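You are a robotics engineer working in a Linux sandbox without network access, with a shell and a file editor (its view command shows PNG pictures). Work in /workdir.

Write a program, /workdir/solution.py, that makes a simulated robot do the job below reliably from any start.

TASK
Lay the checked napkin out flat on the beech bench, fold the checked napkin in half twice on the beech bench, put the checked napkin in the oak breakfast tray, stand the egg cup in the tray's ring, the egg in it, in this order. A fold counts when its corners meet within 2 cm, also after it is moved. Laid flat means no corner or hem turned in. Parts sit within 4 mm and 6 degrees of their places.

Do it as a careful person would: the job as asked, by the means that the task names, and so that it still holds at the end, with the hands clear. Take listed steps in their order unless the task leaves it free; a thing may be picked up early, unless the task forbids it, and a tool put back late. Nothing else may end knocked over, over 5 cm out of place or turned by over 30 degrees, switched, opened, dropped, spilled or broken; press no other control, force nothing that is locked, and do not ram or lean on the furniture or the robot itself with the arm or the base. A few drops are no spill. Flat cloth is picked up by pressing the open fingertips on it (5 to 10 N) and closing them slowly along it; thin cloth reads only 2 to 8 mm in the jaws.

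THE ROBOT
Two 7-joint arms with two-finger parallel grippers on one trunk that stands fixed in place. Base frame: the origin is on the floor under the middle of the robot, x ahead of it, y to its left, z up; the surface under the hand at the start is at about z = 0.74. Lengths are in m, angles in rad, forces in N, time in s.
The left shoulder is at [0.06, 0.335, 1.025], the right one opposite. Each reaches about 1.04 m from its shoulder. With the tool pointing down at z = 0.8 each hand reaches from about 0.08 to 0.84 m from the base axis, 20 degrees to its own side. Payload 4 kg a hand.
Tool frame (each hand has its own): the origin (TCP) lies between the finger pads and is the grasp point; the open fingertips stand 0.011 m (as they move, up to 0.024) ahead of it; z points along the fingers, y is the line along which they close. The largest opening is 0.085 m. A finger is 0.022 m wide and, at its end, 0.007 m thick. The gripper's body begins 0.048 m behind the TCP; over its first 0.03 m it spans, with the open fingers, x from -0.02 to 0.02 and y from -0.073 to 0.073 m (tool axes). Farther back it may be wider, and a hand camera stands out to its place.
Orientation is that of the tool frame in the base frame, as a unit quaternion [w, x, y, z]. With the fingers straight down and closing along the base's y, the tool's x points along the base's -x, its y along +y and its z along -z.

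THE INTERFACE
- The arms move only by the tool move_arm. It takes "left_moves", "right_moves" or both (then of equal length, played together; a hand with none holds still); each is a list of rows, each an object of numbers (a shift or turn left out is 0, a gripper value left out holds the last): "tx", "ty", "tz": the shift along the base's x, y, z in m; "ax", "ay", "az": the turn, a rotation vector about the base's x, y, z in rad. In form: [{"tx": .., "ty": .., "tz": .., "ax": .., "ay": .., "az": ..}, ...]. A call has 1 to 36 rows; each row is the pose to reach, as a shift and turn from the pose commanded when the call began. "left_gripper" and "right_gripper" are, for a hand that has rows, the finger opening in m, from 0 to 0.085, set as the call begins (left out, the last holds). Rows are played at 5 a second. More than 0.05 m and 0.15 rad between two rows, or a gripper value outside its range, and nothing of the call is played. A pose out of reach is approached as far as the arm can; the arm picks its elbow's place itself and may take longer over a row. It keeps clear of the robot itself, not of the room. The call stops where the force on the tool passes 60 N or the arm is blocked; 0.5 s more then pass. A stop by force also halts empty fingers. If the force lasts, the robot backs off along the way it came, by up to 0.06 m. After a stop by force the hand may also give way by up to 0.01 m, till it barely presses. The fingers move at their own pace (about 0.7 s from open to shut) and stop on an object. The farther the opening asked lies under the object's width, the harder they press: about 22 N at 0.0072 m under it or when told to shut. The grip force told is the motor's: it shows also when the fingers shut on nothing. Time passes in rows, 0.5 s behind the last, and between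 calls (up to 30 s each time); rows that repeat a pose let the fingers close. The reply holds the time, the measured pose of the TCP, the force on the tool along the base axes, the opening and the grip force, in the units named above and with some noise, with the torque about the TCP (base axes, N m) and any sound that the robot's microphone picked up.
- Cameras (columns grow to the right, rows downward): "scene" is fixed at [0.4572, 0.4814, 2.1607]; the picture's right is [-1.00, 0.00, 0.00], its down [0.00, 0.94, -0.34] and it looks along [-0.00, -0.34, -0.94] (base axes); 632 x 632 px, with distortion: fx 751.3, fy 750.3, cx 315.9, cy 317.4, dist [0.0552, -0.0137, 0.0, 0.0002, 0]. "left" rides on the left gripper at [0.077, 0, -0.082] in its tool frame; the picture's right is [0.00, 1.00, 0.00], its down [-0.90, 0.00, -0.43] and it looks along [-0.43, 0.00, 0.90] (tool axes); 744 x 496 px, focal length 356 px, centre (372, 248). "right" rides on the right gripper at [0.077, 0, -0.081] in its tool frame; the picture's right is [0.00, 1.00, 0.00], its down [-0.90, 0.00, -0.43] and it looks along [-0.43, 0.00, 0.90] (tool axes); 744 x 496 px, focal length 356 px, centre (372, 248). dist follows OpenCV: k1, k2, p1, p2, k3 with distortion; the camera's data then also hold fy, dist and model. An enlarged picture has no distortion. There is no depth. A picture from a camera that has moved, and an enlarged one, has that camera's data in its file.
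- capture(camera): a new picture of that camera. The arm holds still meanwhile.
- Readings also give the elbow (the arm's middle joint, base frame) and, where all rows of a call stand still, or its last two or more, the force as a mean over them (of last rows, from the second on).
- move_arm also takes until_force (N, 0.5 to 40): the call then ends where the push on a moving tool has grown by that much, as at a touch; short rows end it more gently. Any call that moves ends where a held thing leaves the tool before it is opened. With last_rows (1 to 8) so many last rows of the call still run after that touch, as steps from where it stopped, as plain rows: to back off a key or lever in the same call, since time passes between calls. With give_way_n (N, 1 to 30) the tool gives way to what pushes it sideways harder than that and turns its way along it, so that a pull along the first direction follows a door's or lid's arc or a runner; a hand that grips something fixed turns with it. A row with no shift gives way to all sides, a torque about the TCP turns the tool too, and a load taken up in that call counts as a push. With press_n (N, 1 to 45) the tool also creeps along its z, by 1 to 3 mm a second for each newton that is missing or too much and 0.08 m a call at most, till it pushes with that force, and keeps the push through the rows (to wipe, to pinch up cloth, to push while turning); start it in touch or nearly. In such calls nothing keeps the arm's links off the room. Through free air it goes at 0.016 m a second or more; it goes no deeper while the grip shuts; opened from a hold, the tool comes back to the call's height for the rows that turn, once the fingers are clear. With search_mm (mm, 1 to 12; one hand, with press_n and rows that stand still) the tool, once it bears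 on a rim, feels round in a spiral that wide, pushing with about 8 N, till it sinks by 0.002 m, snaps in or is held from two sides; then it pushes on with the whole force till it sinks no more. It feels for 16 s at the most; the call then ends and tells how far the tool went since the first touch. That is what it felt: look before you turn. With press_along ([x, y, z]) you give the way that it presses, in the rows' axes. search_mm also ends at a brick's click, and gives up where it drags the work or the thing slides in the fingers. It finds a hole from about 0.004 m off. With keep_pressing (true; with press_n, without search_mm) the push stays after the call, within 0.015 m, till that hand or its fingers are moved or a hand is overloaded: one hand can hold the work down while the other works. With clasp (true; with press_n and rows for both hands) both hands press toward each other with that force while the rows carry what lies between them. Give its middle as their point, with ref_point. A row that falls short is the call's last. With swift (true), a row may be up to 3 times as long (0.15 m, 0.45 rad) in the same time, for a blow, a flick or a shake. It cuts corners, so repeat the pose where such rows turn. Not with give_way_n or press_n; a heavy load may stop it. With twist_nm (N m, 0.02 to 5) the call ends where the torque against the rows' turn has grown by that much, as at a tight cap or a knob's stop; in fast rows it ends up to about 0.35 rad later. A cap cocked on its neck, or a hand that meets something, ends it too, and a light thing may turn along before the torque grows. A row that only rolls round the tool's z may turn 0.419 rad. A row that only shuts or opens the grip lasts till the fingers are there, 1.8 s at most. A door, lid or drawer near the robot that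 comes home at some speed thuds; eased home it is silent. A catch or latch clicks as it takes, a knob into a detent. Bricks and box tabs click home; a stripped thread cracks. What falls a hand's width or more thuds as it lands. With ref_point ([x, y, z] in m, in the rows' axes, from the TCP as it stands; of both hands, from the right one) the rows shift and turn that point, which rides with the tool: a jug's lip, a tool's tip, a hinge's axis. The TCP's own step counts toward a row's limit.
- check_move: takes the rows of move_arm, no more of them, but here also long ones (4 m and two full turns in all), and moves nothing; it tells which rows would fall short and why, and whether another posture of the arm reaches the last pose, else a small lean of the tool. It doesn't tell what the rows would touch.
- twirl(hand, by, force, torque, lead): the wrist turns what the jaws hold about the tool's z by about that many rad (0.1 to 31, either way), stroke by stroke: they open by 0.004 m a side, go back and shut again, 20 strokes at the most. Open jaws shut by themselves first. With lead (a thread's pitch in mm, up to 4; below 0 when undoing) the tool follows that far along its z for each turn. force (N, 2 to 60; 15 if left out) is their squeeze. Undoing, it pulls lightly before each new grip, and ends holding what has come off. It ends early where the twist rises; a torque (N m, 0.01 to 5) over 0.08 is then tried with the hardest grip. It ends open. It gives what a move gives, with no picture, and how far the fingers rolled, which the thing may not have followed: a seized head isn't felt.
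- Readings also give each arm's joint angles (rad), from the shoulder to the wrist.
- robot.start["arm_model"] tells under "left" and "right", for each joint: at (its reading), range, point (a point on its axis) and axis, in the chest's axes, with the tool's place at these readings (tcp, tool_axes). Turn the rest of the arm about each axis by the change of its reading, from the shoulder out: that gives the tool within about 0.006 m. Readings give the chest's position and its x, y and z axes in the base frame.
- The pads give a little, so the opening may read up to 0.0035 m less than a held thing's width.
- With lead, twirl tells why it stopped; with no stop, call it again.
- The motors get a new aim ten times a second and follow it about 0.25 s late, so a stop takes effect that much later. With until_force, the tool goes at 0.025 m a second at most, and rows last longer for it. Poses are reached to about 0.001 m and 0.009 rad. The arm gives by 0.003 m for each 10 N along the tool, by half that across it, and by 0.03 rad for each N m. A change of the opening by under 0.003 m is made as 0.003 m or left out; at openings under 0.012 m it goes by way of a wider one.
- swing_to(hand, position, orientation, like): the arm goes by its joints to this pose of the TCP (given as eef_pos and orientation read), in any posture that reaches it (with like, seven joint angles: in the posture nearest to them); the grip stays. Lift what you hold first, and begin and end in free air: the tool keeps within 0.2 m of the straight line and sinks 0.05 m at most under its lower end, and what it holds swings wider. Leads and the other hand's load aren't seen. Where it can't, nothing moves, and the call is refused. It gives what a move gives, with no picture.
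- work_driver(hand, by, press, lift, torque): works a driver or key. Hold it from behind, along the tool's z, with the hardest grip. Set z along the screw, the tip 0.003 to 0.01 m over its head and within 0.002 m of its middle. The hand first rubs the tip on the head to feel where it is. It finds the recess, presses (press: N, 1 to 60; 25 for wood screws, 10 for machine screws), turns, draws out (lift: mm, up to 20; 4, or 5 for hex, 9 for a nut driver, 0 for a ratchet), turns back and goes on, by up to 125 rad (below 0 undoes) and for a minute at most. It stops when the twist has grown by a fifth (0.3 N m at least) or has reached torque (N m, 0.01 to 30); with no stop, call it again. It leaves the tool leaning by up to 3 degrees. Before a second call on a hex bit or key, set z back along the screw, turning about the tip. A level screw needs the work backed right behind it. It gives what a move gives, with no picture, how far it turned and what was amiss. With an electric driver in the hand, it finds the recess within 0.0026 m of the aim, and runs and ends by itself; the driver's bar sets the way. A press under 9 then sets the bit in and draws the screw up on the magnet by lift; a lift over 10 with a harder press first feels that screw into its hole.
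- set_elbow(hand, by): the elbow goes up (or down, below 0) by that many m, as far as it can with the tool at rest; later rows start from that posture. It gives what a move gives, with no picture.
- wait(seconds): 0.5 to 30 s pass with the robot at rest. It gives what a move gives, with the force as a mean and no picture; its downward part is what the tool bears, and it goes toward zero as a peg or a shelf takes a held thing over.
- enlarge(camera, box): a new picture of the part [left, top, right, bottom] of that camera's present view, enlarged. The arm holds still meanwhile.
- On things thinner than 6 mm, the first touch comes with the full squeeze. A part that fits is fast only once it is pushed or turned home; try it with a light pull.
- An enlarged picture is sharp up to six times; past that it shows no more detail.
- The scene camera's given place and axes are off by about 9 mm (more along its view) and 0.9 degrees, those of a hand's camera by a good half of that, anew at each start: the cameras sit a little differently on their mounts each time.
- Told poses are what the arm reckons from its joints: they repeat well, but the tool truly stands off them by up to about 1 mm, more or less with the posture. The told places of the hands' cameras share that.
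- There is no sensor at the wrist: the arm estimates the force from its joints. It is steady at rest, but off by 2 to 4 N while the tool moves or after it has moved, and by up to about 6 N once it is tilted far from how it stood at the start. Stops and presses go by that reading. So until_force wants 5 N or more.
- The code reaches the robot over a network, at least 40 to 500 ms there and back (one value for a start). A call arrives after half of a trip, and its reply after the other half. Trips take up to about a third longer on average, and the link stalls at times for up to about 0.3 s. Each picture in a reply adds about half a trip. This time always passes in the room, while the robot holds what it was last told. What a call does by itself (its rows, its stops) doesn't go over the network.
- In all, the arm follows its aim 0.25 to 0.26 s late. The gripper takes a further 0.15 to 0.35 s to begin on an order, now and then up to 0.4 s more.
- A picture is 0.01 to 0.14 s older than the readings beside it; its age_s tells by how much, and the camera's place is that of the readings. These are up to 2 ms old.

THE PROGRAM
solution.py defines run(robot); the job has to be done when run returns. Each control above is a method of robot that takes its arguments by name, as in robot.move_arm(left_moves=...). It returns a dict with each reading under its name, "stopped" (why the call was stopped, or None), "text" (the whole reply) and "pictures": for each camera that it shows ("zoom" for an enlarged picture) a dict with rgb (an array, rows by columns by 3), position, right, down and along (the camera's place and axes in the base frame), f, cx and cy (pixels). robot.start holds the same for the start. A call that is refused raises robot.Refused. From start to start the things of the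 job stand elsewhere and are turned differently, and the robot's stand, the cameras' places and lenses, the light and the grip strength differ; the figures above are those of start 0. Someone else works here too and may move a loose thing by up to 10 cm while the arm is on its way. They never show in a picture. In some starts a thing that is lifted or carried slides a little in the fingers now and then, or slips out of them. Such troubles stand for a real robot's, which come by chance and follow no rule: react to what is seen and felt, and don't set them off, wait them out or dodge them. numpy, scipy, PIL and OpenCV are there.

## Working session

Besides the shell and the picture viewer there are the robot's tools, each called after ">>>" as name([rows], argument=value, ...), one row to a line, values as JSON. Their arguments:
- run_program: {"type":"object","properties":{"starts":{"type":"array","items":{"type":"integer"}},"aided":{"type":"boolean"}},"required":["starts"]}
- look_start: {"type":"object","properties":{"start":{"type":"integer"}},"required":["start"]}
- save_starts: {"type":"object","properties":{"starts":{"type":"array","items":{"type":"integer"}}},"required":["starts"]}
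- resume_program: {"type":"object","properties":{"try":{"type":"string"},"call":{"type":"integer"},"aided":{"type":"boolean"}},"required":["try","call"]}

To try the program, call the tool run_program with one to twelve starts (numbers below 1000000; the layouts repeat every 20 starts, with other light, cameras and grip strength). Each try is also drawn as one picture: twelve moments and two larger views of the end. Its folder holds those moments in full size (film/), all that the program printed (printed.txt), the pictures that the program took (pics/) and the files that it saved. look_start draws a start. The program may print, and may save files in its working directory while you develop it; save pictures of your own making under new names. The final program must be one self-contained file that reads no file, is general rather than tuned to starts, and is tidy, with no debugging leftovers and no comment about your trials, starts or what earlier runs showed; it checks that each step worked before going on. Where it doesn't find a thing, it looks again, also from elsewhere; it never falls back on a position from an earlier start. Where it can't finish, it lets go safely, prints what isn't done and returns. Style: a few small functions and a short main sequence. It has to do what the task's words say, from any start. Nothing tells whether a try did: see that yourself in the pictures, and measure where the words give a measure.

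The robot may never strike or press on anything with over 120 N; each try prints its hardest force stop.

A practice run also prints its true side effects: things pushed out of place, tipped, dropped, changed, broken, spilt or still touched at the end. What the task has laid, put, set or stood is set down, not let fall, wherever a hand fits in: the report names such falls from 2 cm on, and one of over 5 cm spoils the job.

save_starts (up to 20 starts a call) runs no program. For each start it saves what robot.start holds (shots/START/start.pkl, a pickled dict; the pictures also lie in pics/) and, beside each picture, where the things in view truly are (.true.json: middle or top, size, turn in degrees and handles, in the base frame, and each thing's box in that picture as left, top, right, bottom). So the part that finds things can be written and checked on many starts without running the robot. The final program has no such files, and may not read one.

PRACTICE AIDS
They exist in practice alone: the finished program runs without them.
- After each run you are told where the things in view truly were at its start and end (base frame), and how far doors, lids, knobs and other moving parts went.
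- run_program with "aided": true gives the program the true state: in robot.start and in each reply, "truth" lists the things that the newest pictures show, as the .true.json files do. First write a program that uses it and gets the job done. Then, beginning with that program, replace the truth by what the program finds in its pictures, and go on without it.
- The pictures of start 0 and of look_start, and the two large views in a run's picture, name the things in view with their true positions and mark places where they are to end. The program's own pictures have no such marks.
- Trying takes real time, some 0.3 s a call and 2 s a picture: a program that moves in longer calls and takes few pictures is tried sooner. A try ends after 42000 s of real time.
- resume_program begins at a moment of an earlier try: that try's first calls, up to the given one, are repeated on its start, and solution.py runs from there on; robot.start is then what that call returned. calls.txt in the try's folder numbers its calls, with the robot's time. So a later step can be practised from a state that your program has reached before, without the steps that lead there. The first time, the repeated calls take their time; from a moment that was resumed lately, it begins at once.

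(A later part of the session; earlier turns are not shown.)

```bash
cd /workdir; cat dev/p1_vision.py
```

```text
"""Spread and fold the napkin, lay it in the tray, then set the egg cup in its ring and the egg in the cup."""
from collections import namedtuple
from contextlib import suppress

import cv2
import numpy as np
from scipy import ndimage
from scipy.optimize import least_squares
from scipy.spatial.transform import Rotation

HANDS = ('left', 'right')
SIDE = {'left': 1, 'right': -1}
BENCH = 0.74                    # height of the bench top
NAPKIN = 0.374                  # side of the napkin as it lies
CHECK = 0.03                    # period of its stripes
HEM = 0.01                      # width of the stripe along each hem
TRAY = np.array([0.32, 0.244, 0.762])      # length and width inside the rim, and the rim's height
TRAY_FLOOR = 0.746
PLACE = 0.038                   # from the tray's middle to that of the part which its ring leaves free
RIM = 0.008                     # thickness of the tray's rim
BOARD = np.array([0.11, 0.2, 0.75])
OPEN = 0.085                    # widest opening of the jaws
TIP = 0.024                     # how far the shut fingertips stand ahead of the TCP


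# ---------------------------------------------------------------- geometry

def unit(angle):
    return np.array([np.cos(angle), np.sin(angle)])


def bearing(v):
    return np.arctan2(v[1], v[0])


def wrap(angle, mid=0.0, period=2 * np.pi):
    return mid + (angle - mid + period / 2) % period - period / 2


def norm(v):
    return np.linalg.norm(v, axis=-1)


def along(v):
    return v / norm(v)[..., None]


def left_of(v):
    return v[..., ::-1] * [-1, 1]


def lifted(xy, z):
    xy = np.asarray(xy, float)
    return np.concatenate([xy, np.broadcast_to(z, xy.shape[:-1])[..., None]], -1)


# ---------------------------------------------------------------- pictures

def axes(pic):
    return np.array([pic['right'], pic['down'], pic['along']])


def project(pic, points):
    q = (points - pic['position']) @ axes(pic).T
    return q[..., :2] / np.maximum(q[..., 2:], 1e-3) * pic['f'] + [pic['cx'], pic['cy']]


def pixels(image, px):
    return ndimage.map_coordinates(image, [px[..., 1] - 0.5, px[..., 0] - 0.5], order=1, mode='nearest')


def remounted(pic, fix):
    """The picture with its camera shifted by fix[:3] and turned by fix[3:], in the camera's own axes."""
    right, down, ahead = Rotation.from_rotvec(fix[3:] @ axes(pic)).apply(axes(pic))
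    return dict(pic, position=pic['position'] + fix[:3] @ axes(pic), right=right, down=down, along=ahead)


def mount_error(pic, to_base):
    """How a hand camera truly sits, from the edges of the open finger pads in its picture."""
    edges = [((0.0111, 0.0438, -0.022), (0.0111, 0.0438, 0.008), (0, 1, 0)),
             ((-0.0111, 0.0425, -0.019), (-0.0111, 0.0425, 0.007), (-1, 0, 0)),
             ((-0.007, 0.0425, 0.011), (0.007, 0.0425, 0.011), (0, 0, 1))]
    model = np.array([np.linspace((a, n), (b, n), 14) * [1, s, 1] for s in (1, -1) for a, b, n in edges])
    points = to_base(model[:, :, 0].reshape(-1, 3))
    px = project(pic, points)
    normal = along(left_of(np.gradient(px.reshape(6, -1, 2), axis=1).reshape(-1, 2)))
    brighter = project(pic, to_base((model[:, :, 0] + 0.001 * model[:, :, 1]).reshape(-1, 3))) - px
    normal *= np.sign(np.sum(normal * brighter, 1))[:, None]
    grey = pic['rgb'].astype(np.float32).mean(-1)
    shifts = np.mgrid[-12:12.1:0.75, -12:12.1:0.75, -24:25:2].reshape(3, -1).T / 1000
    q, n = project(pic, points[::2] - (shifts @ axes(pic))[:, None]), 2.5 * normal[::2]
    soft = cv2.GaussianBlur(np.log(grey + 4), (0, 0), 1.5)
    fix = np.r_[shifts[np.argmax(np.tanh(3 * (pixels(soft, q + n) - pixels(soft, q - n))).mean(1))], 0, 0, 0]
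    grey, n = cv2.GaussianBlur(grey, (0, 0), 0.7), normal[:, None]
    for reach in (4, 2.5):
        q = project(remounted(pic, fix), points)[:, None] + np.arange(-reach, reach, 0.1)[:, None] * n
        found = q[np.arange(len(q)), np.argmax(pixels(grey, q + n) - pixels(grey, q - n), 1)]
        fix = least_squares(lambda f: np.r_[np.sum((project(remounted(pic, f), points) - found) * normal, 1), f[3:] / 0.004],
                            fix, loss='soft_l1', f_scale=0.5, x_scale=1e-3).x
    return fix


def past_fingers(pic, to_base, opening=OPEN):
    """Mask of the pixels that the fingers leave free."""
    free, shut = np.ones(pic['rgb'].shape[:2], np.uint8), 1 - opening / OPEN
    sections = [(0.0125, 0.0125, 0.0415, 0.052), (-0.005, 0.013, 0.0415, 0.059), (-0.04, 0.02, 0.0415, 0.078)]
    for side in (1, -1):
        box = np.array([(s * x, side * (y - 0.0415 * shut), z + 0.013 * shut) for z, x, *ys in sections for y in ys for s in (1, -1)])
        cv2.fillConvexPoly(free, cv2.convexHull(project(pic, to_base(box)).astype(np.int32)), 0)
    free[int(project(pic, to_base(np.array([0.0, 0, -0.018])))[1]):] = 0
    return free


class Top:
    """A picture redrawn as seen from straight above, on the plane at height z: rows run along x, columns along y."""

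    def __init__(self, pic, centre, half, z=BENCH + 0.002, res=0.001):
        self.res, self.origin = res, np.asarray(centre[:2]) - half
        n = int(2 * half / res)
        px = project(pic, lifted(self.xy(np.mgrid[:n, :n].transpose(1, 2, 0)), z)).astype(np.float32) - 0.5
        self.seen = cv2.remap(pic['free'], px, None, cv2.INTER_NEAREST) > 0
        self.seen[[0, -1]] = self.seen[:, [0, -1]] = False
        self.rgb = cv2.remap(np.ascontiguousarray(pic['rgb']), px, None, cv2.INTER_LINEAR, borderMode=cv2.BORDER_REPLICATE)
        self.log = np.log(cv2.GaussianBlur(self.rgb.astype(np.float32), (0, 0), 0.8) + 4)
        r, g, b = self.log.transpose(2, 0, 1)
        self.red, self.tan, self.light = r - g, g - b, (r + g + b) / 3

    def xy(self, ij):
        return self.origin + np.asarray(ij) * self.res

    def at(self, image, xy):
        ij = (xy - self.origin) / self.res
        return ndimage.map_coordinates(image.astype(np.float32), [ij[..., 0], ij[..., 1]], order=1, mode='nearest')


def blur(image, sigma):
    return cv2.GaussianBlur(image.astype(np.float32), (0, 0), sigma)


def disc(radius):
    return cv2.getStructuringElement(cv2.MORPH_ELLIPSE, (2 * max(1, round(radius)) + 1,) * 2)


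def grow(mask, radius):
    return cv2.dilate(mask.astype(np.uint8), disc(radius)) > 0


def shrink(mask, radius):
    return cv2.erode(mask.astype(np.uint8), disc(radius)) > 0


def biggest(mask, weight):
    labels, n = ndimage.label(mask)
    return labels == 1 + np.argmax(ndimage.sum(weight, labels, range(1, n + 1))) if n else mask


# ---------------------------------------------------------------- seeing the napkin

Corner = namedtuple('Corner', 'xy back ahead index match')    # back and ahead: its two sides, going anticlockwise
Hem = namedtuple('Hem', 'ends ways sense clean')              # a stretch from a corner on, its ways run anticlockwise


def napkin_mask(top):
    mm = 0.001 / top.res
    lit = top.seen & (top.light > 3.2)
    if not lit.any():
        return None
    redder = top.red - top.tan
    checks = lit & (redder > max(0.5, np.percentile(redder[lit], 20) + 0.6)) & (top.red > 0.55)
    checks = grow(shrink(checks, 1.5 * mm), 1.5 * mm)
    near = biggest(grow(checks, 24 * mm), checks)
    checks &= near
    if checks.sum() < 600 * mm * mm:
        return None
    core = shrink(grow(checks, 24 * mm), 25 * mm)
    cloth = np.median(top.tan[core])
    around = grow(near, 15 * mm) & ~near & top.seen & (top.tan > cloth + 0.12)
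    wood = np.median(top.tan[around]) if around.any() else cloth + 0.3
    sure = near & top.seen & (blur(top.tan, 1.5 * mm) < cloth + 0.25 * (wood - cloth)) | core
    sure = biggest(grow(shrink(sure, 2 * mm), 2 * mm), checks)
    rim = grow(sure, 8 * mm) & ~grow(sure, 3 * mm) & top.seen
    wood = (blur(np.minimum(top.tan, wood) * rim, 8 * mm) + 0.01 * wood) / (blur(rim, 8 * mm) + 0.01)
    mask = grow(sure, 6 * mm) & top.seen & (top.tan < (cloth + wood) / 2) | shrink(sure, 2 * mm)
    white, red = np.percentile(redder[core], (10, 90))
    dyed = redder > white + 0.2 * (red - white)
    bright = top.light * blur(core, 12 * mm) > blur((top.light - 0.12) * core, 12 * mm)
    plain = grow(shrink(mask & (bright | dyed), mm), mm)
    mask = mask & shrink(grow(plain, 12 * mm), 11 * mm) | grow(checks, 3 * mm) & dyed & top.seen
    mask &= grow(shrink(mask, 2 * mm), 3 * mm)
    return ndimage.binary_fill_holes(biggest(mask, checks))


def outline(top, mask):
    """The mask's border, anticlockwise, one point a millimetre."""
    c = max(cv2.findContours(mask.astype(np.uint8), cv2.RETR_EXTERNAL, cv2.CHAIN_APPROX_NONE)[0], key=len)[:, 0, ::-1]
    c = ndimage.gaussian_filter1d(top.xy(c), 1.5, axis=0, mode='wrap')
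    if np.sum(left_of(c) * np.roll(c, -1, 0)) < 0:
        c = c[::-1]
    c = c - 0.5 * top.res * left_of(along(np.roll(c, -2, 0) - np.roll(c, 2, 0) + 1e-9))
    c = np.vstack([c, c[:1]])
    s = np.r_[0, np.cumsum(norm(np.diff(c, axis=0)))]
    return np.stack([np.interp(np.arange(0, s[-1], 0.001), s, k) for k in c.T], 1)


def stripes(depth):
    """The pattern at a depth from a hem: 1 in the hem's own colour, -1 in the other."""
    return np.clip(2 * np.sin((HEM - depth) * 2 * np.pi / CHECK), -1, 1)


def standard(v):
    v = v - v.mean(-1, keepdims=True)
    return v / (norm(v)[..., None] + 1e-6)


class Cloth:
    """The napkin in one picture: its outline, its corners and its stripes."""

    def __init__(self, top, mask):
        self.top, self.mask, self.dye = top, mask, np.exp(-top.red)
        self.edge = outline(top, mask)
        self.centre = (self.edge.min(0) + self.edge.max(0)) / 2
        self.whole = top.seen[grow(mask, 10)].all()
        self.area = mask.sum() * top.res ** 2
        n = len(self.edge)
        back, ahead = along(np.roll(self.edge, 30, 0) - self.edge), along(np.roll(self.edge, -30, 0) - self.edge)
        bend = np.where(np.sum(left_of(ahead) * back, 1) > 0, np.sum(back * ahead, 1), -1)
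        tips = [i for i in range(n) if bend[i] > -0.65 and bend[i] == bend[np.arange(i - 25, i + 26) % n].max()]
        in_sight = shrink(top.seen, 7)
        self.tips = [self.corner_at(i) for i in tips if top.at(in_sight, self.piece(i - 30, i + 30)).all()]
        self.way = along(ndimage.gaussian_filter1d(self.edge, 12, axis=0, order=1, mode='wrap'))
        depth = np.arange(0.002, 0.033, 0.001)
        band = top.at(self.dye, self.edge[:, None] + depth[:, None] * left_of(self.way)[:, None])
        self.hemlike = standard(ndimage.uniform_filter1d(band, 30, axis=0, mode='wrap')) @ standard(stripes(depth))

    def piece(self, i, j):
        return self.edge[np.arange(i, j) % len(self.edge)]

    def corner_at(self, i):
        """A tip of the outline, and how well its stripes match those at a true corner."""
        sides = self.piece(i - 42, i - 6)[::-1], self.piece(i + 7, i + 43)
        back, ahead = (along(np.polyfit(np.arange(36), s, 1)[0]) for s in sides)
        lengths = np.linalg.lstsq(np.stack([back, -ahead], 1), sides[1].mean(0) - sides[0].mean(0), rcond=None)[0]
        xy = sides[0].mean(0) + lengths[0] * back
        u, v = np.mgrid[0.003:0.048:0.0015, 0.003:0.048:0.0015].reshape(2, -1)
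        grid = xy + u[:, None] * back + v[:, None] * ahead
        if norm(xy - self.edge[i]) > 0.012:
            return Corner(self.edge[i], back, ahead, i, 0.0)
        dye = standard(self.top.at(self.dye, grid))
        return Corner(xy, back, ahead, i, np.sqrt(2) * min(abs(dye @ standard(stripes(d))) for d in (u, v)))

    def promise(self, tip):
        """How likely a tip is a free corner: true to the pattern, crisp and far out."""
        offsets = [(self.piece(tip.index + i, tip.index + i + 35) - tip.xy) @ left_of(side) for i, side in ((-35, tip.back), (0, tip.ahead))]
        return tip.match - min(0.5, 250 * np.sqrt(np.mean(np.square(offsets)))) + 12 * norm(tip.xy - self.edge.mean(0))

    def hem_match(self, a, b):
        """How well the stripes along the outline from corner a to corner b match a hem, at the worst place."""
        match = self.hemlike[np.arange(a.index + 30, a.index + (b.index - a.index) % len(self.edge) - 30) % len(self.edge)]
        return max(match.min(), -match.max()) if len(match) > 70 else 0.0

    def hems(self):
        """The long stretches of hem that run straight from a tip."""
        found = []
        for tip in self.tips:
            for sense, side in ((1, tip.ahead), (-1, tip.back)):
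                i = (tip.index + sense * np.arange(40, 345)) % len(self.edge)
                match = self.hemlike[i] * np.sign(self.hemlike[i[0]])
                n = np.argmin(np.r_[(match > 0.3) & (sense * self.way[i] @ side > 0.8), False])
                if n < 190 or match[:n].mean() < 0.62:
                    continue
                ways = self.way[i[0]], self.way[i[n - 15]]
                end = self.edge[i[n - 1]] + 0.015 * sense * ways[1]
                mate = self.tip_near(end, 0.03) if n > 280 else None
                found.append(Hem((tip.xy, mate.xy if mate else end), ways, sense, tip.match + (0.9 * mate.match if mate else 0)))
        return found

    def four_tips(self, facing=0.0):
        """The tips at the corners of the box; None if one is lacking."""
        tips = [self.tip_near(xy, 0.05) for xy in self.box(facing)]
        return tips if all(tips) else None

    def box(self, facing=0.0):
        """The corners of the least rectangle round the outline, anticlockwise from the near left one."""
        box = cv2.boxPoints(cv2.minAreaRect(self.edge.astype(np.float32))).astype(float)
        return np.array(sorted(box, key=lambda xy: wrap(bearing(xy - box.mean(0)) - facing, 1.5 * np.pi)))

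    def extent(self):
        """How far the dyed stripes reach along and across those of the top layer."""
        redder = self.top.red - self.top.tan
        white, red = np.percentile(redder[shrink(self.mask, 10)], (10, 90))
        dyed = grow(shrink(self.mask & (redder > white + 0.17 * (red - white)), 1.5), 1.5)
        gx, gy = np.gradient(blur(self.dye, 2))
        way = unit(np.angle(np.sum((gx + 1j * gy)[shrink(self.mask, 25)] ** 4)) / 4)
        return np.ptp(self.top.xy(np.argwhere(dyed)) @ np.array([way, left_of(way)]).T, axis=0)

    def tip_near(self, xy, reach):
        return min((t for t in self.tips if norm(t.xy - xy) < reach), key=lambda t: norm(t.xy - xy), default=None)

    def stripe_phase(self, xy, direction, depths=(0.008, 0.038)):
        """Distance from xy, a point on the outline, along its direction to the nearest middle of a red stripe."""
        s = np.arange(-0.04, 0.0401, 0.001)
        band = xy + s[:, None, None] * direction + np.arange(*depths, 0.001)[:, None] * left_of(direction)
        weight = np.exp(-0.5 * (s / 0.015) ** 2)[:, None] * self.top.at(shrink(self.mask & self.top.seen, 2), band)
        k = np.broadcast_to(2 * np.pi / CHECK * s[:, None], weight.shape)
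        rows = np.concatenate([np.stack([np.cos(k), np.sin(k)], -1), np.broadcast_to(np.eye(k.shape[1]), k.shape + k.shape[1:])], -1)
        root = np.sqrt(weight).ravel()
        c = np.linalg.lstsq(rows.reshape(root.size, -1) * root[:, None], -self.top.at(self.dye, band).ravel() * root, rcond=None)[0]
        return bearing(c) * CHECK / (2 * np.pi)


def see_napkin(pic, centre, half, res=0.001, height=0.002):
    top = Top(pic, centre, half, BENCH + height, res)
    mask = napkin_mask(top)
    return None if mask is None else Cloth(top, mask)


# ---------------------------------------------------------------- seeing the tray and the board

Frame = namedtuple('Frame', 'xy turn match')


def rectangle(size, frame):
    ex = unit(frame.turn)
    return frame.xy + np.array([(1, 1), (-1, 1), (-1, -1), (1, -1)]) * size[:2] / 2 @ np.array([ex, left_of(ex)])


def depth_in(size, frame, xy):
    """How far a point lies inside a rectangle; below 0 outside it."""
    return cv2.pointPolygonTest(rectangle(size, frame).astype(np.float32), tuple(map(float, xy)), True)


def find_rectangle(pic, size, centre, half, step):
    """Where the light steps up (or down, below 0) going out over all four sides of a rectangle of this size."""
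    best = Frame(np.asarray(centre, float), 0.0, 0.0)
    for res, turns in ((0.003, np.arange(-0.7, 0.71, 0.035)), (0.001, np.arange(-0.035, 0.036, 0.007))):
        top = Top(pic, best.xy, half, size[2], res)
        light = np.where(top.seen, top.light, np.nan)
        a, b, n = round(size[0] / 2 / res), round(size[1] / 2 / res), len(light)
        found = []
        for turn in best.turn + turns:
            warp = cv2.getRotationMatrix2D((n / 2, n / 2), -np.degrees(turn), 1)
            gx, gy = np.tanh(np.nan_to_num(np.gradient(cv2.warpAffine(light, warp, (n, n), borderValue=np.nan))) / step)
            gx, gy = ndimage.uniform_filter1d(gx, 2 * b, 1), ndimage.uniform_filter1d(gy, 2 * a, 0)
            score = (gx[2 * a:, b:-b] - gx[:-2 * a, b:-b] + gy[a:-a, 2 * b:] - gy[a:-a, :-2 * b]) / 4
            i, j = (np.unravel_index(np.argmax(score), score.shape) + np.array([a, b]) - n / 2) * res
            found.append(Frame(top.xy(n / 2) + i * unit(turn) + j * left_of(unit(turn)), turn, float(score.max())))
        best, half = max(found, key=lambda f: f.match), max(size[:2]) / 2 + 0.02
    return best


def rim_offset(pic, xy, across):
    """How far from xy, going `across`, the middle of the rim's top lies: a band lighter than both its sides."""
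    top = Top(pic, xy, 0.07, TRAY[2], 0.0005)
    offsets = np.arange(-0.01, 0.0101, 0.0005)
    lines = xy + offsets[:, None, None] * across + np.linspace(-0.04, 0.04, 40)[:, None] * left_of(across)
    steps = [np.subtract(*(top.at(top.light, lines + side * (RIM / 2 + d) * across).mean(1) for d in (-0.001, 0.001))) for side in (1, -1)]
    return offsets[np.argmax(np.tanh(np.divide(steps, 0.15)).sum(0))]


def jut_past(pic, xy, across):
    """How far the napkin's stripes reach from xy on the rim, going `across`."""
    top = Top(pic, xy, 0.07, TRAY[2] + 0.002, 0.0005)
    offsets, s = np.arange(-0.005, 0.04, 0.0005), np.linspace(-CHECK, CHECK, 60, endpoint=False)
    lines = top.at(top.red, xy + offsets[:, None, None] * across + s[:, None] * left_of(across))
    return offsets[np.argmax(abs(lines @ np.exp(2j * np.pi * s / CHECK)) / len(s) < 0.035)]


# ---------------------------------------------------------------- seeing the round things

# level: height of the widest circle over the foot; hue: weights of the red, tan and light by which it stands out;
# hold: height of the fingertips on it; early: how much too soon the hand may be stopped when it is set in its place
Round = namedtuple('Round', 'name radius level hue hold early')
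CUP = Round('egg cup', 0.025, 0.042, (-0.5, -0.5, 0), 0.022, 0.004)
EGG = Round('egg', 0.0215, 0.026, (2, 0.7, 0.15), 0.016, 0.009)
RING = Round('ring', 0.03, 0.01, (-0.6, 0.6, 0.15), None, None)
Circle = namedtuple('Circle', 'xy match')


def find_circle(pic, thing, centre, half, floor):
    """The middle of a round thing that stands at height floor: where its hue steps down all round."""
    for res, gap, step in ((0.0015, 0.003, 0.05), (0.0004, 0.0012, 0.15)):
        top = Top(pic, centre, half + thing.radius + gap, floor + thing.level, res)
        hue = blur(np.dot(np.stack([top.red, top.tan, top.light], -1), thing.hue), 0.0006 / res)
        hue[~top.seen | grow(shrink(top.red - top.tan > 0.45, 0.002 / res), 0.008 / res)] = np.nan
        ways = unit(np.arange(48) * np.pi / 24).T
        steps = (np.subtract(*(np.roll(hue, np.rint(-r / res * way).astype(int), (0, 1)) for r in (thing.radius - gap, thing.radius + gap)))
                 for way in ways)
        edge = int((thing.radius + gap) / res)
        score = sum(np.nan_to_num(np.tanh(s / step)) for s in steps)[edge:-edge, edge:-edge] / len(ways)
        centre = top.xy(np.add(np.unravel_index(np.argmax(score), score.shape), edge))
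        match, half = score.max() if res > 0.001 else match, 0.004
    return Circle(centre, match)
```

```bash
cd /workdir; cat dev/p2_arms.py
```

```text
# ---------------------------------------------------------------- moving the arms

class Trouble(Exception):
    """A step did not go as planned."""


def pose(xy, height, heading=0.0, lean=(0, 0)):
    """Place of the shut fingertips over the bench, bearing of the camera's side, and the fingers' lean to x and y."""
    return np.array([xy[0], xy[1], BENCH + height, heading, *lean], float)


def raised(p, by):
    return p + [0, 0, by, 0, 0, 0]


def moved(p, by):
    return p + [by[0], by[1], 0, 0, 0, 0]


def attitude(p):
    return Rotation.from_rotvec([p[5], -p[4], 0]) * Rotation.from_euler('xz', [np.pi, p[3]])


def behind(p, distance):
    return p[:3] - distance * attitude(p).apply([0, 0, 1])


def shoulder(hand):
    return np.array([0.06, SIDE[hand] * 0.335, 1.025])


def reaches(hand, p, margin=0.0):
    return 0.235 + margin < norm(behind(p, TIP + 0.31) - shoulder(hand)) < 0.71 - margin


def leaned(hand, p, way=None):
    """The pose, with the fingers leaning (only along way, if given) as far as the arm's reach needs."""
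    way = along(p[:2] - shoulder(hand)[:2]) if way is None else way
    tries = (p + [0, 0, 0, 0, *(sign * lean * way)] for lean in np.arange(0, 1.1, 0.02) for sign in (1, -1))
    return next((q for q in tries if reaches(hand, q)), p)


def round_shoulder(hand, a, b):
    """A pose half-way from a to b; where that way passes too near the shoulder, one that leads round it."""
    way = np.linspace(a, b, 21)
    wrists = np.array([behind(p, TIP + 0.31) for p in way]) - shoulder(hand)
    i = np.argmin(norm(wrists))
    return moved(way[i], (0.27 - norm(wrists[i, :2])) * along(wrists[i, :2])) if norm(wrists[i]) < 0.234 else way[10]


def easy(hand, xy, heading, period=2 * np.pi):
    """The heading, as the wrist takes it with the least twist."""
    return wrap(heading, bearing(xy - shoulder(hand)[:2]) - 0.3 * SIDE[hand], period)


def above(xy, height):
    """A pose from which the hand's camera looks down on xy; it keeps back from the wall shelf."""
    x = min(xy[0] - 0.07, 0.5)
    return pose((x, xy[1]), height, 0, (0.28 + (xy[0] - 0.07 - x) / (height + 0.15), 0))


def parked(hand):
    return pose((0.42, SIDE[hand] * 0.48), 0.28)


class Arms:
    """Both arms and their cameras, worked by poses."""

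    def __init__(self, robot):
        self.robot, self.reply = robot, robot.start
        self.aim = {h: self.pose(h) for h in HANDS}
        self.grip = {h: OPEN for h in HANDS}
        self.mount = {h: mount_error(robot.start['pictures'][h], self.to_base(h)) for h in HANDS}
        for hand in HANDS:
            if self.reply[hand + '_joint angles'][2] > 0:
                self.swing(hand, parked(hand))

    def attitude(self, hand):
        return Rotation.from_quat(np.roll(self.reply[hand + '_orientation'], -1))

    def to_base(self, hand):
        return lambda points: self.attitude(hand).apply(points) + self.reply[hand + '_eef_pos']

    def pose(self, hand):
        down = self.attitude(hand).apply([0, 0, 1])
        p = np.r_[self.to_base(hand)([0, 0, TIP]), 0, np.arccos(np.clip(-down[2], -1, 1)) * unit(bearing(down))]
        forearm = bearing(behind(p, TIP + 0.31) - self.reply[hand + '_elbow'])
        heading = -(attitude(p).inv() * self.attitude(hand)).as_rotvec()[2]
        p[3] = wrap(heading, forearm - SIDE[hand] * self.reply[hand + '_joint angles'][6])
        return p

    def opening(self, hand):
        return self.reply[hand + '_opening']

    def holds(self, hand):
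        return self.opening(hand) > self.grip[hand] + (0.0015 if self.grip[hand] else 0.0007)

    def row(self, hand, p):
        shift = behind(p, TIP) - behind(self.aim[hand], TIP)
        turn = (attitude(p) * attitude(self.aim[hand]).inv()).as_rotvec()
        return dict(zip(('tx', 'ty', 'tz', 'ax', 'ay', 'az'), np.r_[shift, turn].tolist()))

    def play(self, paths, grip=None, **mode):
        if grip is not None:
            self.grip.update({h: float(grip) for h in paths})
            mode.update({h + '_gripper': float(grip) for h in paths})
        for i in range(0, len(next(iter(paths.values()))), 36):
            self.reply = self.robot.move_arm(**{h + '_moves': [self.row(h, p) for p in path[i:i + 36]]
                                                for h, path in paths.items()}, **mode)
            self.aim.update({h: raised(self.pose(h), -0.0003 * mode.get('press_n', 0)) for h in paths})
            if 'until_force' in mode:
                return
            if self.reply['stopped']:
                raise Trouble(self.reply['stopped'])
            for hand, path in paths.items():
                goal = path[:i + 36][-1]
                if 'press_n' not in mode and norm(self.aim[hand][:3] - goal[:3]) > 0.012 + 0.25 * (goal[2] - BENCH):
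                    raise Trouble('a hand fell short of its place')

    def go(self, goals, grip=None, step=0.045, rest=0, **mode):
        """Move each hand named in goals in straight lines through its poses."""
        ways = {h: np.array([self.aim[h]] + [leaned(h, p) for p in np.atleast_2d(g)]) for h, g in goals.items()}
        legs = np.diff(list(ways.values()), axis=1)
        turning = abs(legs[..., 3]) + norm(legs[..., 4:])
        rows = np.maximum((norm(legs[..., :3]) + TIP * norm(legs[..., 4:])) / step, turning / 0.145).max(0)
        marks = np.r_[0, np.cumsum(np.maximum(1, np.ceil(rows)))]
        times = np.arange(1, marks[-1] + 1 + rest)
        self.play({h: np.stack([np.interp(times, marks, k) for k in way.T], 1) for h, way in ways.items()}, grip, **mode)

    def still(self, hands, rows=1, grip=None, **mode):
        self.play({h: [self.aim[h]] * rows for h in hands}, grip, **mode)

    def lift(self, hands, by, grip=None, step=0.025):
        self.go({h: raised(self.aim[h], by) for h in hands}, grip, step)

    def travel(self, goals, grip=OPEN):
        """Go through free air: rise first, keep off the shoulder, and come down only at the end."""
        def route(hand, start, goal):
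            level = max(min(start[2], goal[2]), BENCH + 0.1)
            a, b = (raised(p, max(0, level - p[2])) for p in (start, goal))
            return [a, round_shoulder(hand, a, b), b, goal]
        self.go({h: route(h, self.aim[h], p) for h, p in goals.items()}, grip, rest=1)

    def swing(self, hand, p):
        """Go to a pose by the joints, into the usual posture."""
        like = [-0.15, 0.3, -0.5, 1.55, 0.15, 1.33, -SIDE[hand] * p[3] - 0.3]
        try:
            self.reply = self.robot.swing_to(hand=hand, position=behind(p, TIP).tolist(), like=list(map(float, like)),
                                             orientation=np.roll(attitude(p).as_quat(), 1).tolist())
        except self.robot.Refused as refusal:
            raise Trouble(str(refusal))
        self.aim[hand] = self.pose(hand)

    def park(self, hands):
        """Open these hands and take them out of the way, by the joints where straight lines will not do."""
        for hand in sorted(hands, key=lambda h: -self.aim[h][2]):
            try:
                self.still([hand], 1, max(0.04, self.grip[hand]))
                self.lift([hand], 0.05)
                self.travel({hand: parked(hand)})
            except Trouble:
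                self.swing(hand, parked(hand))

    def look(self, hand):
        pic = remounted(self.robot.capture(camera=hand)['pictures'][hand], self.mount[hand])
        return dict(pic, free=past_fingers(pic, self.to_base(hand), self.opening(hand)))

    def look_at(self, xy, height, hand=None):
        """A picture of a place on the bench, with the other hand out of the way."""
        hand = hand or ('left' if xy[1] > 0.02 else 'right')
        self.travel({h: above(xy, height) if h == hand else parked(h) for h in HANDS})
        return self.look(hand)
```

```bash
cd /workdir; cat dev/p3_napkin.py
```

```text
# ---------------------------------------------------------------- the bench

def locate(arms, name, size, step, guess, hand, height=0.44):
    """Find the tray or the board, looking from other places where the first picture doesn't show it well."""
    seen = Frame(np.array(guess), 0.0, 0.0)
    for shift in ((0, 0), None, (0, 0.2), (0, -0.2), (0.2, 0), (0, 0.45), (0, -0.45)):
        xy = seen.xy if shift is None else np.add(guess, shift)
        seen = find_rectangle(arms.look_at(xy, height, hand), size, xy, 0.42, step)
        if seen.match > 0.6:
            return seen
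    raise Trouble(f'the {name} is not in sight')


class Site:
    """The tray, the board, and the free place between them where the napkin is spread."""

    def __init__(self, arms):
        self.tray = locate(arms, 'tray', TRAY, 0.07, (0.45, 0.36), 'left')
        self.board = locate(arms, 'egg board', BOARD, -0.05, (0.42, -0.26), 'right')
        tray, board = rectangle(TRAY, self.tray), rectangle(BOARD, self.board)
        self.y = (tray[:, 1].min() - RIM + board[:, 1].max()) / 2
        self.near = max(0.32, tray[:, 0].min() - 0.01)
        self.middle = np.array([self.near + NAPKIN / 2, self.y])
        self.past_board = board[:, 0].max()

    def room(self, xy):
        """The least distance from a point to the tray and the board."""
        return -max(depth_in(TRAY + 2 * RIM, self.tray, xy), depth_in(BOARD, self.board, xy))

    def find_tray(self, arms):
        """Find the tray anew; a look from close above its right rim tells that rim's place to a millimetre."""
        self.tray = locate(arms, 'tray', TRAY, 0.07, self.tray.xy, 'left', 0.32)
        rim, across = self.in_tray(PLACE, -(TRAY[1] + RIM) / 2), left_of(unit(self.tray.turn))
        arms.travel({'left': pose(rim - (0.05, 0), 0.08)})
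        self.tray = self.tray._replace(xy=self.tray.xy + rim_offset(arms.look('left'), rim, across) * across)

    def in_tray(self, x, y):
        """A point given from the tray's middle, along the tray's own axes."""
        return self.tray.xy + x * unit(self.tray.turn) + y * left_of(unit(self.tray.turn))


# ---------------------------------------------------------------- handling cloth

# Ways of laying down what two hands hold: distance still to go, height, and lean of the fingers along the way.
TRIANGLE = [(0.34, 0.356, 0), (0.32, 0.296, 0), (0.05, 0.036, 0), (0, 0.012, 0)]
CURTAIN = np.array([(0.43, 0.39, -0.75), (0.425, 0.36, -0.75), (0.35, 0.315, -0.6), (0.09, 0.065, -0.1), (0.02, 0.02, 0)])
HALVES = np.array([(0.27, 0.215, 0), (0.27, 0.176, 0), (0.18, 0.141, -0.1), (0.085, 0.086, -0.2), (0.005, 0.016, -0.4), (0, 0.006, -0.4)])


def survey(arms, site, guess, height=0.46, level=0.002):
    """The whole napkin, in one picture if it can be had."""
    cloth = None
    for xy in (guess, None, site.middle, site.middle + (0.15, -0.35), site.tray.xy):
        if xy is None and cloth is None:
            continue
        pic = arms.look_at(cloth.centre if xy is None else xy, height)
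        wide = see_napkin(pic, site.middle, 0.7, 0.003)
        cloth = wide and see_napkin(pic, wide.centre, 0.36, height=level)
        if cloth and (cloth.whole or xy is None):
            return cloth
        height = 0.48
    if cloth is None:
        raise Trouble('the napkin is not in sight')
    return cloth


def spot(hand, xy, heading, period=2 * np.pi):
    """A pose just over the cloth, with both fingertips equally high."""
    heading = easy(hand, xy, heading, period)
    return leaned(hand, pose(xy, 0.004, heading), unit(heading))


def with_room(site, xy, inward, room):
    """The point, moved inward by up to 3 cm where it would have less room than this."""
    return next((q for q in xy + np.arange(0, 0.031, 0.003)[:, None] * inward if site.room(q) > room), xy)


def can_pinch(site, hand, p):
    tips = p[:2] + np.outer([-0.027, 0.027], left_of(unit(p[3])))
    return reaches(hand, p) and norm(p[4:]) < 0.5 and min(map(site.room, tips)) > 0.018


def near_view(arms, hand, xy, height=0.002):
    view = see_napkin(arms.look(hand), xy, 0.13, height=height)
    if view is None:
        raise Trouble('the napkin is not where it was')
    return view


def close_look(arms, spots):
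    """Bring the open hands over their spots; gives the napkin as each of them sees it from there."""
    arms.travel({h: raised(spots[h], 0.11) if h in spots else arms.aim[h] for h in HANDS})
    return {h: near_view(arms, h, p[:2]) for h, p in spots.items()}


def shut(arms, hands, opening, toward=None):
    """Shut the jaws slowly while they press on the cloth.

    With `toward` (a direction for each hand), the finger on that side stays where it is and the other comes to it.
    """
    arms.still(hands, 4, press_n=9)
    for share in (2 / 3, 1 / 3, 0):
        arms.play({h: [moved(arms.aim[h], s * opening * toward[h]) for s in (1 / 12, 1 / 6)] if toward else [arms.aim[h]] for h in hands},
                  share * opening, press_n=9)


def pinch(arms, spots, opening, rise=0.03, toward=None):
    """Gather the cloth between the fingertips and lift it a little."""
    arms.travel({h: raised(p, 0.03) for h, p in spots.items()}, opening)
    arms.go(spots)
    shut(arms, spots, opening, toward)
    arms.lift(spots, rise, 0.0, 0.015)
    if not all(map(arms.holds, spots)):
        raise Trouble('a pinch took no cloth')


def unpinch(arms, opening, shifts):
    """Open the jaws while they press and while each hand makes its shift, which draws the gathered cloth flat again."""
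    arms.still(HANDS, 4, press_n=6)
    for share in (1 / 2, 1):
        arms.play({h: [moved(arms.aim[h], s * shifts[h]) for s in (0, 1 / 6, 1 / 3, 1 / 2)] for h in HANDS}, share * opening, press_n=6)
    arms.lift(HANDS, 0.05)


def drape(arms, end, way, path, span=None, ledge=0.0):
    """Lift what both hands hold, turn it across `way`, and lay it down so that the held edge comes to `end`."""
    start = dict(arms.aim)
    line, middle = start['left'][:2] - start['right'][:2], (start['left'][:2] + start['right'][:2]) / 2
    turn = wrap(wrap(bearing(way), 0, np.pi) + np.pi / 2 - bearing(line))
    top, (_, peak, tilt) = end - path[0][0] * way, path[0]
    rising = [(0, 0.3), (0, 0.9), (0.1, 1)] if span is None else [(0.1, 0.37), (0.4, 0.66), (0.7, 0.85)]
    steps = [(middle + s * (top - middle), up * peak, s * tilt, s) for s, up in rising]
    steps += [(end - ahead * way, height, lean, 1) for ahead, height, lean in path]

    def poses(hand):
        for xy, height, lean, share in steps:
            turned = min(1, 0.15 + 1.6 * share) * turn
            across = unit(bearing(line) + turned)
            half = (norm(line) + share * ((span or norm(line)) - norm(line))) / 2
            yield pose(xy + SIDE[hand] * half * across, height + ledge * (hand == 'left'), start[hand][3] + turned, lean * way)
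    arms.go({h: list(poses(h))[:4] for h in HANDS}, step=0.04, rest=3)
    if not all(map(arms.holds, HANDS)):
        raise Trouble('the napkin slipped')
    arms.go({h: list(poses(h))[4:] for h in HANDS}, step=0.03)


def release(arms, hands):
    arms.still(hands, 1, 0.04)
    arms.lift(hands, 0.05)


def set_down(arms, site):
    """Let go of the napkin; a hand that holds it aloft first trails it down on the free place."""
    aloft = [h for h in HANDS if arms.holds(h) and arms.aim[h][2] > BENCH + 0.07][-1:]
    arms.park([h for h in HANDS if h not in aloft])
    for hand in aloft:
        with suppress(Trouble):
            arms.go({hand: [raised(arms.aim[hand], max(0, BENCH + 0.33 - arms.aim[hand][2])),
                            pose(site.middle + (0.14, 0), 0.33, 0, (0.4, 0)), pose(site.middle - (0.14, 0), 0.02)]})
    arms.park(aloft)


# ---------------------------------------------------------------- spreading the napkin

def corner_spot(tip):
    inward = along(tip.back + tip.ahead)
    return spot('right', tip.xy + 0.037 * inward, bearing(inward), np.pi), bearing(-inward)


def open_out(arms, site, tip):
    """Hang the napkin by a corner, draw it out on the bench, take it near its tail too, and lay it out as a triangle."""
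    p, outward = corner_spot(tip)
    arms.travel({'left': parked('left'), 'right': raised(p, 0.11)})
    pinch(arms, {'right': p}, 0.045)
    heading = min((-np.pi / 2, np.pi / 2), key=lambda a: abs(wrap(a + np.pi / 2 - p[3] + outward)))
    x, y = site.past_board + 0.145, min(site.y + 0.115, 0.1)
    arms.go({'right': [raised(p, 0.16), pose((x, y), 0.5, heading, (0.4, 0.45))]}, rest=2)
    arms.go({'right': [pose((x, y - 0.06), 0.43, heading, (0.3, 0.35)), pose((x + 0.02, y - 0.5), 0.06, heading)]}, step=0.04)
    pinch(arms, {'left': tail_spot(arms, (x - 0.03, y - 0.08))}, 0.05)
    span = norm(arms.aim['left'][:2] - arms.aim['right'][:2]) - 0.005
    drape(arms, np.array([site.near + 0.355, site.y - 0.115]), unit(0), TRIANGLE, span)
    release(arms, HANDS)


def tail_spot(arms, near):
    """A spot on the far edge of the drawn-out napkin, a hand's width from its tail."""
    arms.travel({'left': above(near, 0.32)})
    view = see_napkin(arms.look('left'), near, 0.25)
    if view is None or not arms.holds('right'):
        raise Trouble('the napkin slipped')
    i = np.argmax(norm(view.edge - arms.aim['right'][:2])) - 105
    edge = view.piece(i - 20, i + 21)
    way = along(edge[-1] - edge[0])
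    return spot('left', edge.mean(0) + 0.003 * left_of(way), bearing(way), np.pi)


def fetch(arms, site, cloth):
    """Draw the napkin by its body to the free place, where its corners can be had."""
    inside = cloth.top.xy(np.argwhere(shrink(cloth.mask, 15))[::200])
    options = [(h, spot(h, xy, 0, np.pi)) for h in HANDS for xy in inside]
    options = [(h, p) for h, p in options if can_pinch(site, h, p) or reaches(h, p) and depth_in(TRAY, site.tray, p[:2]) > 0.06]
    if not options:
        raise Trouble('the napkin is out of reach')
    hand, p = max(options, key=lambda o: site.room(o[1][:2]) - 2 * norm(o[1][:2] - cloth.centre) - norm(o[1][4:]))
    arms.travel({h: raised(p, 0.11) if h == hand else parked(h) for h in HANDS})
    arms.go({hand: raised(p, 0.04)}, 0.06)
    arms.go({hand: p}, until_force=8)
    pinch(arms, {hand: arms.aim[hand]}, 0.06)
    arms.lift([hand], 0.25, step=0.045)
    set_down(arms, site)


Hold = namedtuple('Hold', 'spots inward way shift full merit')
INSET = 0.016                   # from an edge to the middle of a finger that pinches it
NIP = 0.04                      # opening of the jaws for the pinch at a hem's end
TUCK = 0.02                     # how far the hands come in as they touch down, so that the corners trail outward


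def elbow_room(spots):
    """The least distance, seen from above, by which one arm passes the other hand."""
    arms = {h: p[:2] - shoulder(h)[:2] for h, p in spots.items()}
    return min(-SIDE[h] * (spots[other][:2] - spots[h][:2]) @ left_of(along(arms[h])) for h, other in (HANDS, HANDS[::-1])
               if norm(arms[h]) >= norm(arms[other]))


def hem_holds(site, cloth):
    """The ways in which both hands can take a hem near its ends, the jaws shutting along it."""
    for hem in cloth.hems():
        length = norm(hem.ends[1] - hem.ends[0])
        places = [(with_room(site, xy + 0.007 * sense * way + INSET * left_of(way), sense * way, 0.02) + 0.027 * sense * way, sense * way)
                  for xy, way, sense in zip(hem.ends, hem.ways, (hem.sense, -hem.sense))]
        for side in (1, -1):
            ends = dict(zip(HANDS, places[::side]))
            line = ends['left'][0] - ends['right'][0]
            spots = {h: spot(h, xy, wrap(bearing(left_of(inward)), bearing(line) - np.pi / 2, np.pi)) for h, (xy, inward) in ends.items()}
            if elbow_room(spots) > 0.13 and all(can_pinch(site, h, p) for h, p in spots.items()):
                full = length > 0.335
                yield Hold(spots, {h: inward for h, (_, inward) in ends.items()}, -side * hem.sense, side * max(0, NAPKIN - length) / 2, full,
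                           hem.clean + 2 * full + 10 * min(length, 0.36) + 2 * elbow_room(spots))


def hang_flat(arms, site, hold):
    """Lift the napkin by a hem and lay it down like a curtain, the same face up."""
    pinch(arms, hold.spots, NIP, toward=hold.inward)
    way, span = np.array([hold.way, 0]), norm(arms.aim['left'][:2] - arms.aim['right'][:2]) - 0.002
    drape(arms, site.middle + (NAPKIN / 2 - 0.03) * way + (0, hold.shift), way, CURTAIN * [1, 1, hold.way < 0], span)
    outward = {h: SIDE[h] * left_of(unit(wrap(arms.aim[h][3], 0, np.pi))) for h in HANDS}
    arms.go({h: [pose(p[:2] + 0.03 * way - share * TUCK * outward[h], height, p[3]) for share, height in ((0, 0.017), (0.6, 0.007), (1, 0.003))]
             for h, p in arms.aim.items()}, step=0.015)
    unpinch(arms, NIP, {h: (NIP / 2 + TUCK + 0.006 + min(abs(hold.shift), 0.012)) * outward[h] + 0.008 * way for h in HANDS})


def smoothing_strokes(site, cloth):
    """For a napkin that lies nearly flat: strokes that bring its two worst corners to where they belong.

    Each first goes inward, which rolls out a hem that is turned under, and then outward, which draws the cloth flat.
    """
    tips = cloth.four_tips()
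    if not tips or cloth.area < 0.85 * NAPKIN ** 2:
        return None
    a, b, c, d = max((tips, tips[2:] + tips[:2]), key=lambda t: t[2].match + t[3].match + 20 * norm(t[2].xy - t[3].xy))
    if min(c.match, d.match) < 0.55 or norm(c.xy - d.xy) < 0.965 * NAPKIN:
        return None
    way = along(d.xy - c.xy)
    strokes = {}
    for hand, (tip, mate, sideways) in zip(HANDS, sorted([(a, d, -way), (b, c, way)], key=lambda t: -t[0].xy[1])):
        inward = np.array([sideways, -left_of(way)])
        corner = mate.xy + NAPKIN * left_of(way)
        lack = inward @ (tip.xy - corner)
        start = tip.xy + (0.008, 0.008) @ inward
        turn = start + np.clip(2.4 * (lack - 0.003), 0, 0.055) @ inward
        end = corner + (0.005, 0.005) @ inward
        strokes[hand] = [spot(hand, xy, bearing(way), np.pi) for xy in (start, turn, end)]
        if norm(lack) > 0.075 or min(site.room(start), site.room(end)) < 0.014:
            return None
    return strokes


def smooth(arms, strokes):
    arms.travel({h: raised(s[0], 0.03) for h, s in strokes.items()}, 0.0)
    arms.go({h: s[0] for h, s in strokes.items()})
    arms.still(strokes, 3, press_n=4)
    arms.go({h: [moved(arms.aim[h], p - s[0]) for p in (s[1], s[1], s[2])] for h, s in strokes.items()}, step=0.012, press_n=4)
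    arms.lift(strokes, 0.05, 0.02)


def dog_ear(cloth):
    """Where a corner is lacking from a napkin that otherwise lies flat; None if that is not how it lies."""
    gap, *corner = max((norm(cloth.edge - xy).min(), *xy) for xy in cloth.box())
    return np.array(corner) if gap > 0.011 and cloth.area > 0.95 * NAPKIN ** 2 else None


def sweep(arms, site, cloth, far):
    """Brush the two near or the two far corners outward, and press them flat."""
    box = cloth.box()
    corners, way = dict(zip(HANDS, box[:1:-1] if far else box[:2])), along(box[0] - box[3] if far else box[3] - box[0])
    across = {h: along(sum(corners.values()) / 2 - xy) for h, xy in corners.items()}
    strokes = {h: [raised(spot(h, with_room(site, xy + d * (way + across[h]), across[h], 0.022), bearing(way - across[h]), np.pi), 0.001)
                   for d in (0.044, 0.011)] for h, xy in corners.items()}
    arms.travel({h: raised(s[0], 0.03) for h, s in strokes.items()}, 0.0)
    arms.go(strokes, step=0.01)
    arms.still(HANDS, 5, press_n=6)
    arms.go({h: moved(arms.aim[h], -0.007 * across[h]) for h in HANDS}, step=0.002, rest=4, press_n=6)
    arms.lift(HANDS, 0.05, 0.02)


def iron(arms, site, cloth):
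    """Press out a creased corner; if it lies underneath, turn the napkin over to get at it."""
    ear = dog_ear(cloth)
    sweep(arms, site, cloth, ear[0] > cloth.centre[0])
    cloth = survey(arms, site, site.middle)
    hold = max(hem_holds(site, cloth), key=lambda h: h.merit + 10 * min(norm(p[:2] - ear) for p in h.spots.values()), default=None)
    if hold and dog_ear(cloth) is not None:
        hang_flat(arms, site, hold._replace(way=-hold.way))
        sweep(arms, site, survey(arms, site, site.middle), hold.way > 0)


def lies_flat(cloth):
    tips = cloth.four_tips()
    if not tips or any(t.match < 0.6 or abs(t.back @ t.ahead) > 0.2 or norm(cloth.edge - t.xy).min() > 0.0065 for t in tips):
        return False
    xy = np.array([t.xy for t in tips])
    return (abs(norm(xy - np.roll(xy, 1, 0)) / NAPKIN - 1).max() < 0.03 and abs(norm(xy[0] - xy[2]) - norm(xy[1] - xy[3])) < 0.014
            and min(cloth.hem_match(a, b) for a, b in zip(tips, tips[1:] + tips[:1])) > 0.3)


def spread(arms, site, cloth, steps):
    """One more step toward a flat napkin; `steps` names those before it, and this one is added."""
    strokes = smoothing_strokes(site, cloth)
    hold = max(hem_holds(site, cloth), key=lambda h: h.merit, default=None)
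    tips = sorted((t for t in cloth.tips if can_pinch(site, 'right', corner_spot(t)[0])),
                  key=lambda t: 6 * norm(t.xy - (site.near, site.y)) - cloth.promise(t))
    hung, misses = [step for step in steps if step not in ('smooth', 'miss')], steps[-6:].count('miss')
    if dog_ear(cloth) is not None and hung[-2:] == ['hem'] * 2 and (steps[-1] == 'smooth' or not strokes):
        steps.append('iron')
        iron(arms, site, cloth)
    elif strokes and hung and steps[-2:] != ['smooth'] * 2 and steps[-1] != 'miss':
        steps.append('smooth')
        smooth(arms, strokes)
    elif hold and steps[-4:].count('miss') < 2 and (hold.full or hung[-2:] != ['part hem'] * 2) and (len(hung) < 6 or 'corner' in hung[-6:]):
        steps.append('hem' if hold.full else 'part hem')
        hang_flat(arms, site, hold)
    elif tips and misses < 3:
        steps.append('corner')
        open_out(arms, site, tips[(steps[-4:] == ['corner', 'miss'] * 2) % len(tips)])
    else:
        steps.append('fetch')
        fetch(arms, site, cloth)


def lay_flat(arms, site):
    """Spread the napkin until it is seen to lie flat; gives that view of it."""
    steps = []
    for _ in range(40):
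        cloth = survey(arms, site, site.middle if steps else np.array([0.6, site.y - 0.3]))
        if steps and lies_flat(cloth):
            return cloth
        try:
            spread(arms, site, cloth, steps)
        except Trouble as trouble:
            print('spreading the napkin:', trouble)
            steps.append('miss')
            set_down(arms, site)
    raise Trouble('the napkin would not lie flat')
```

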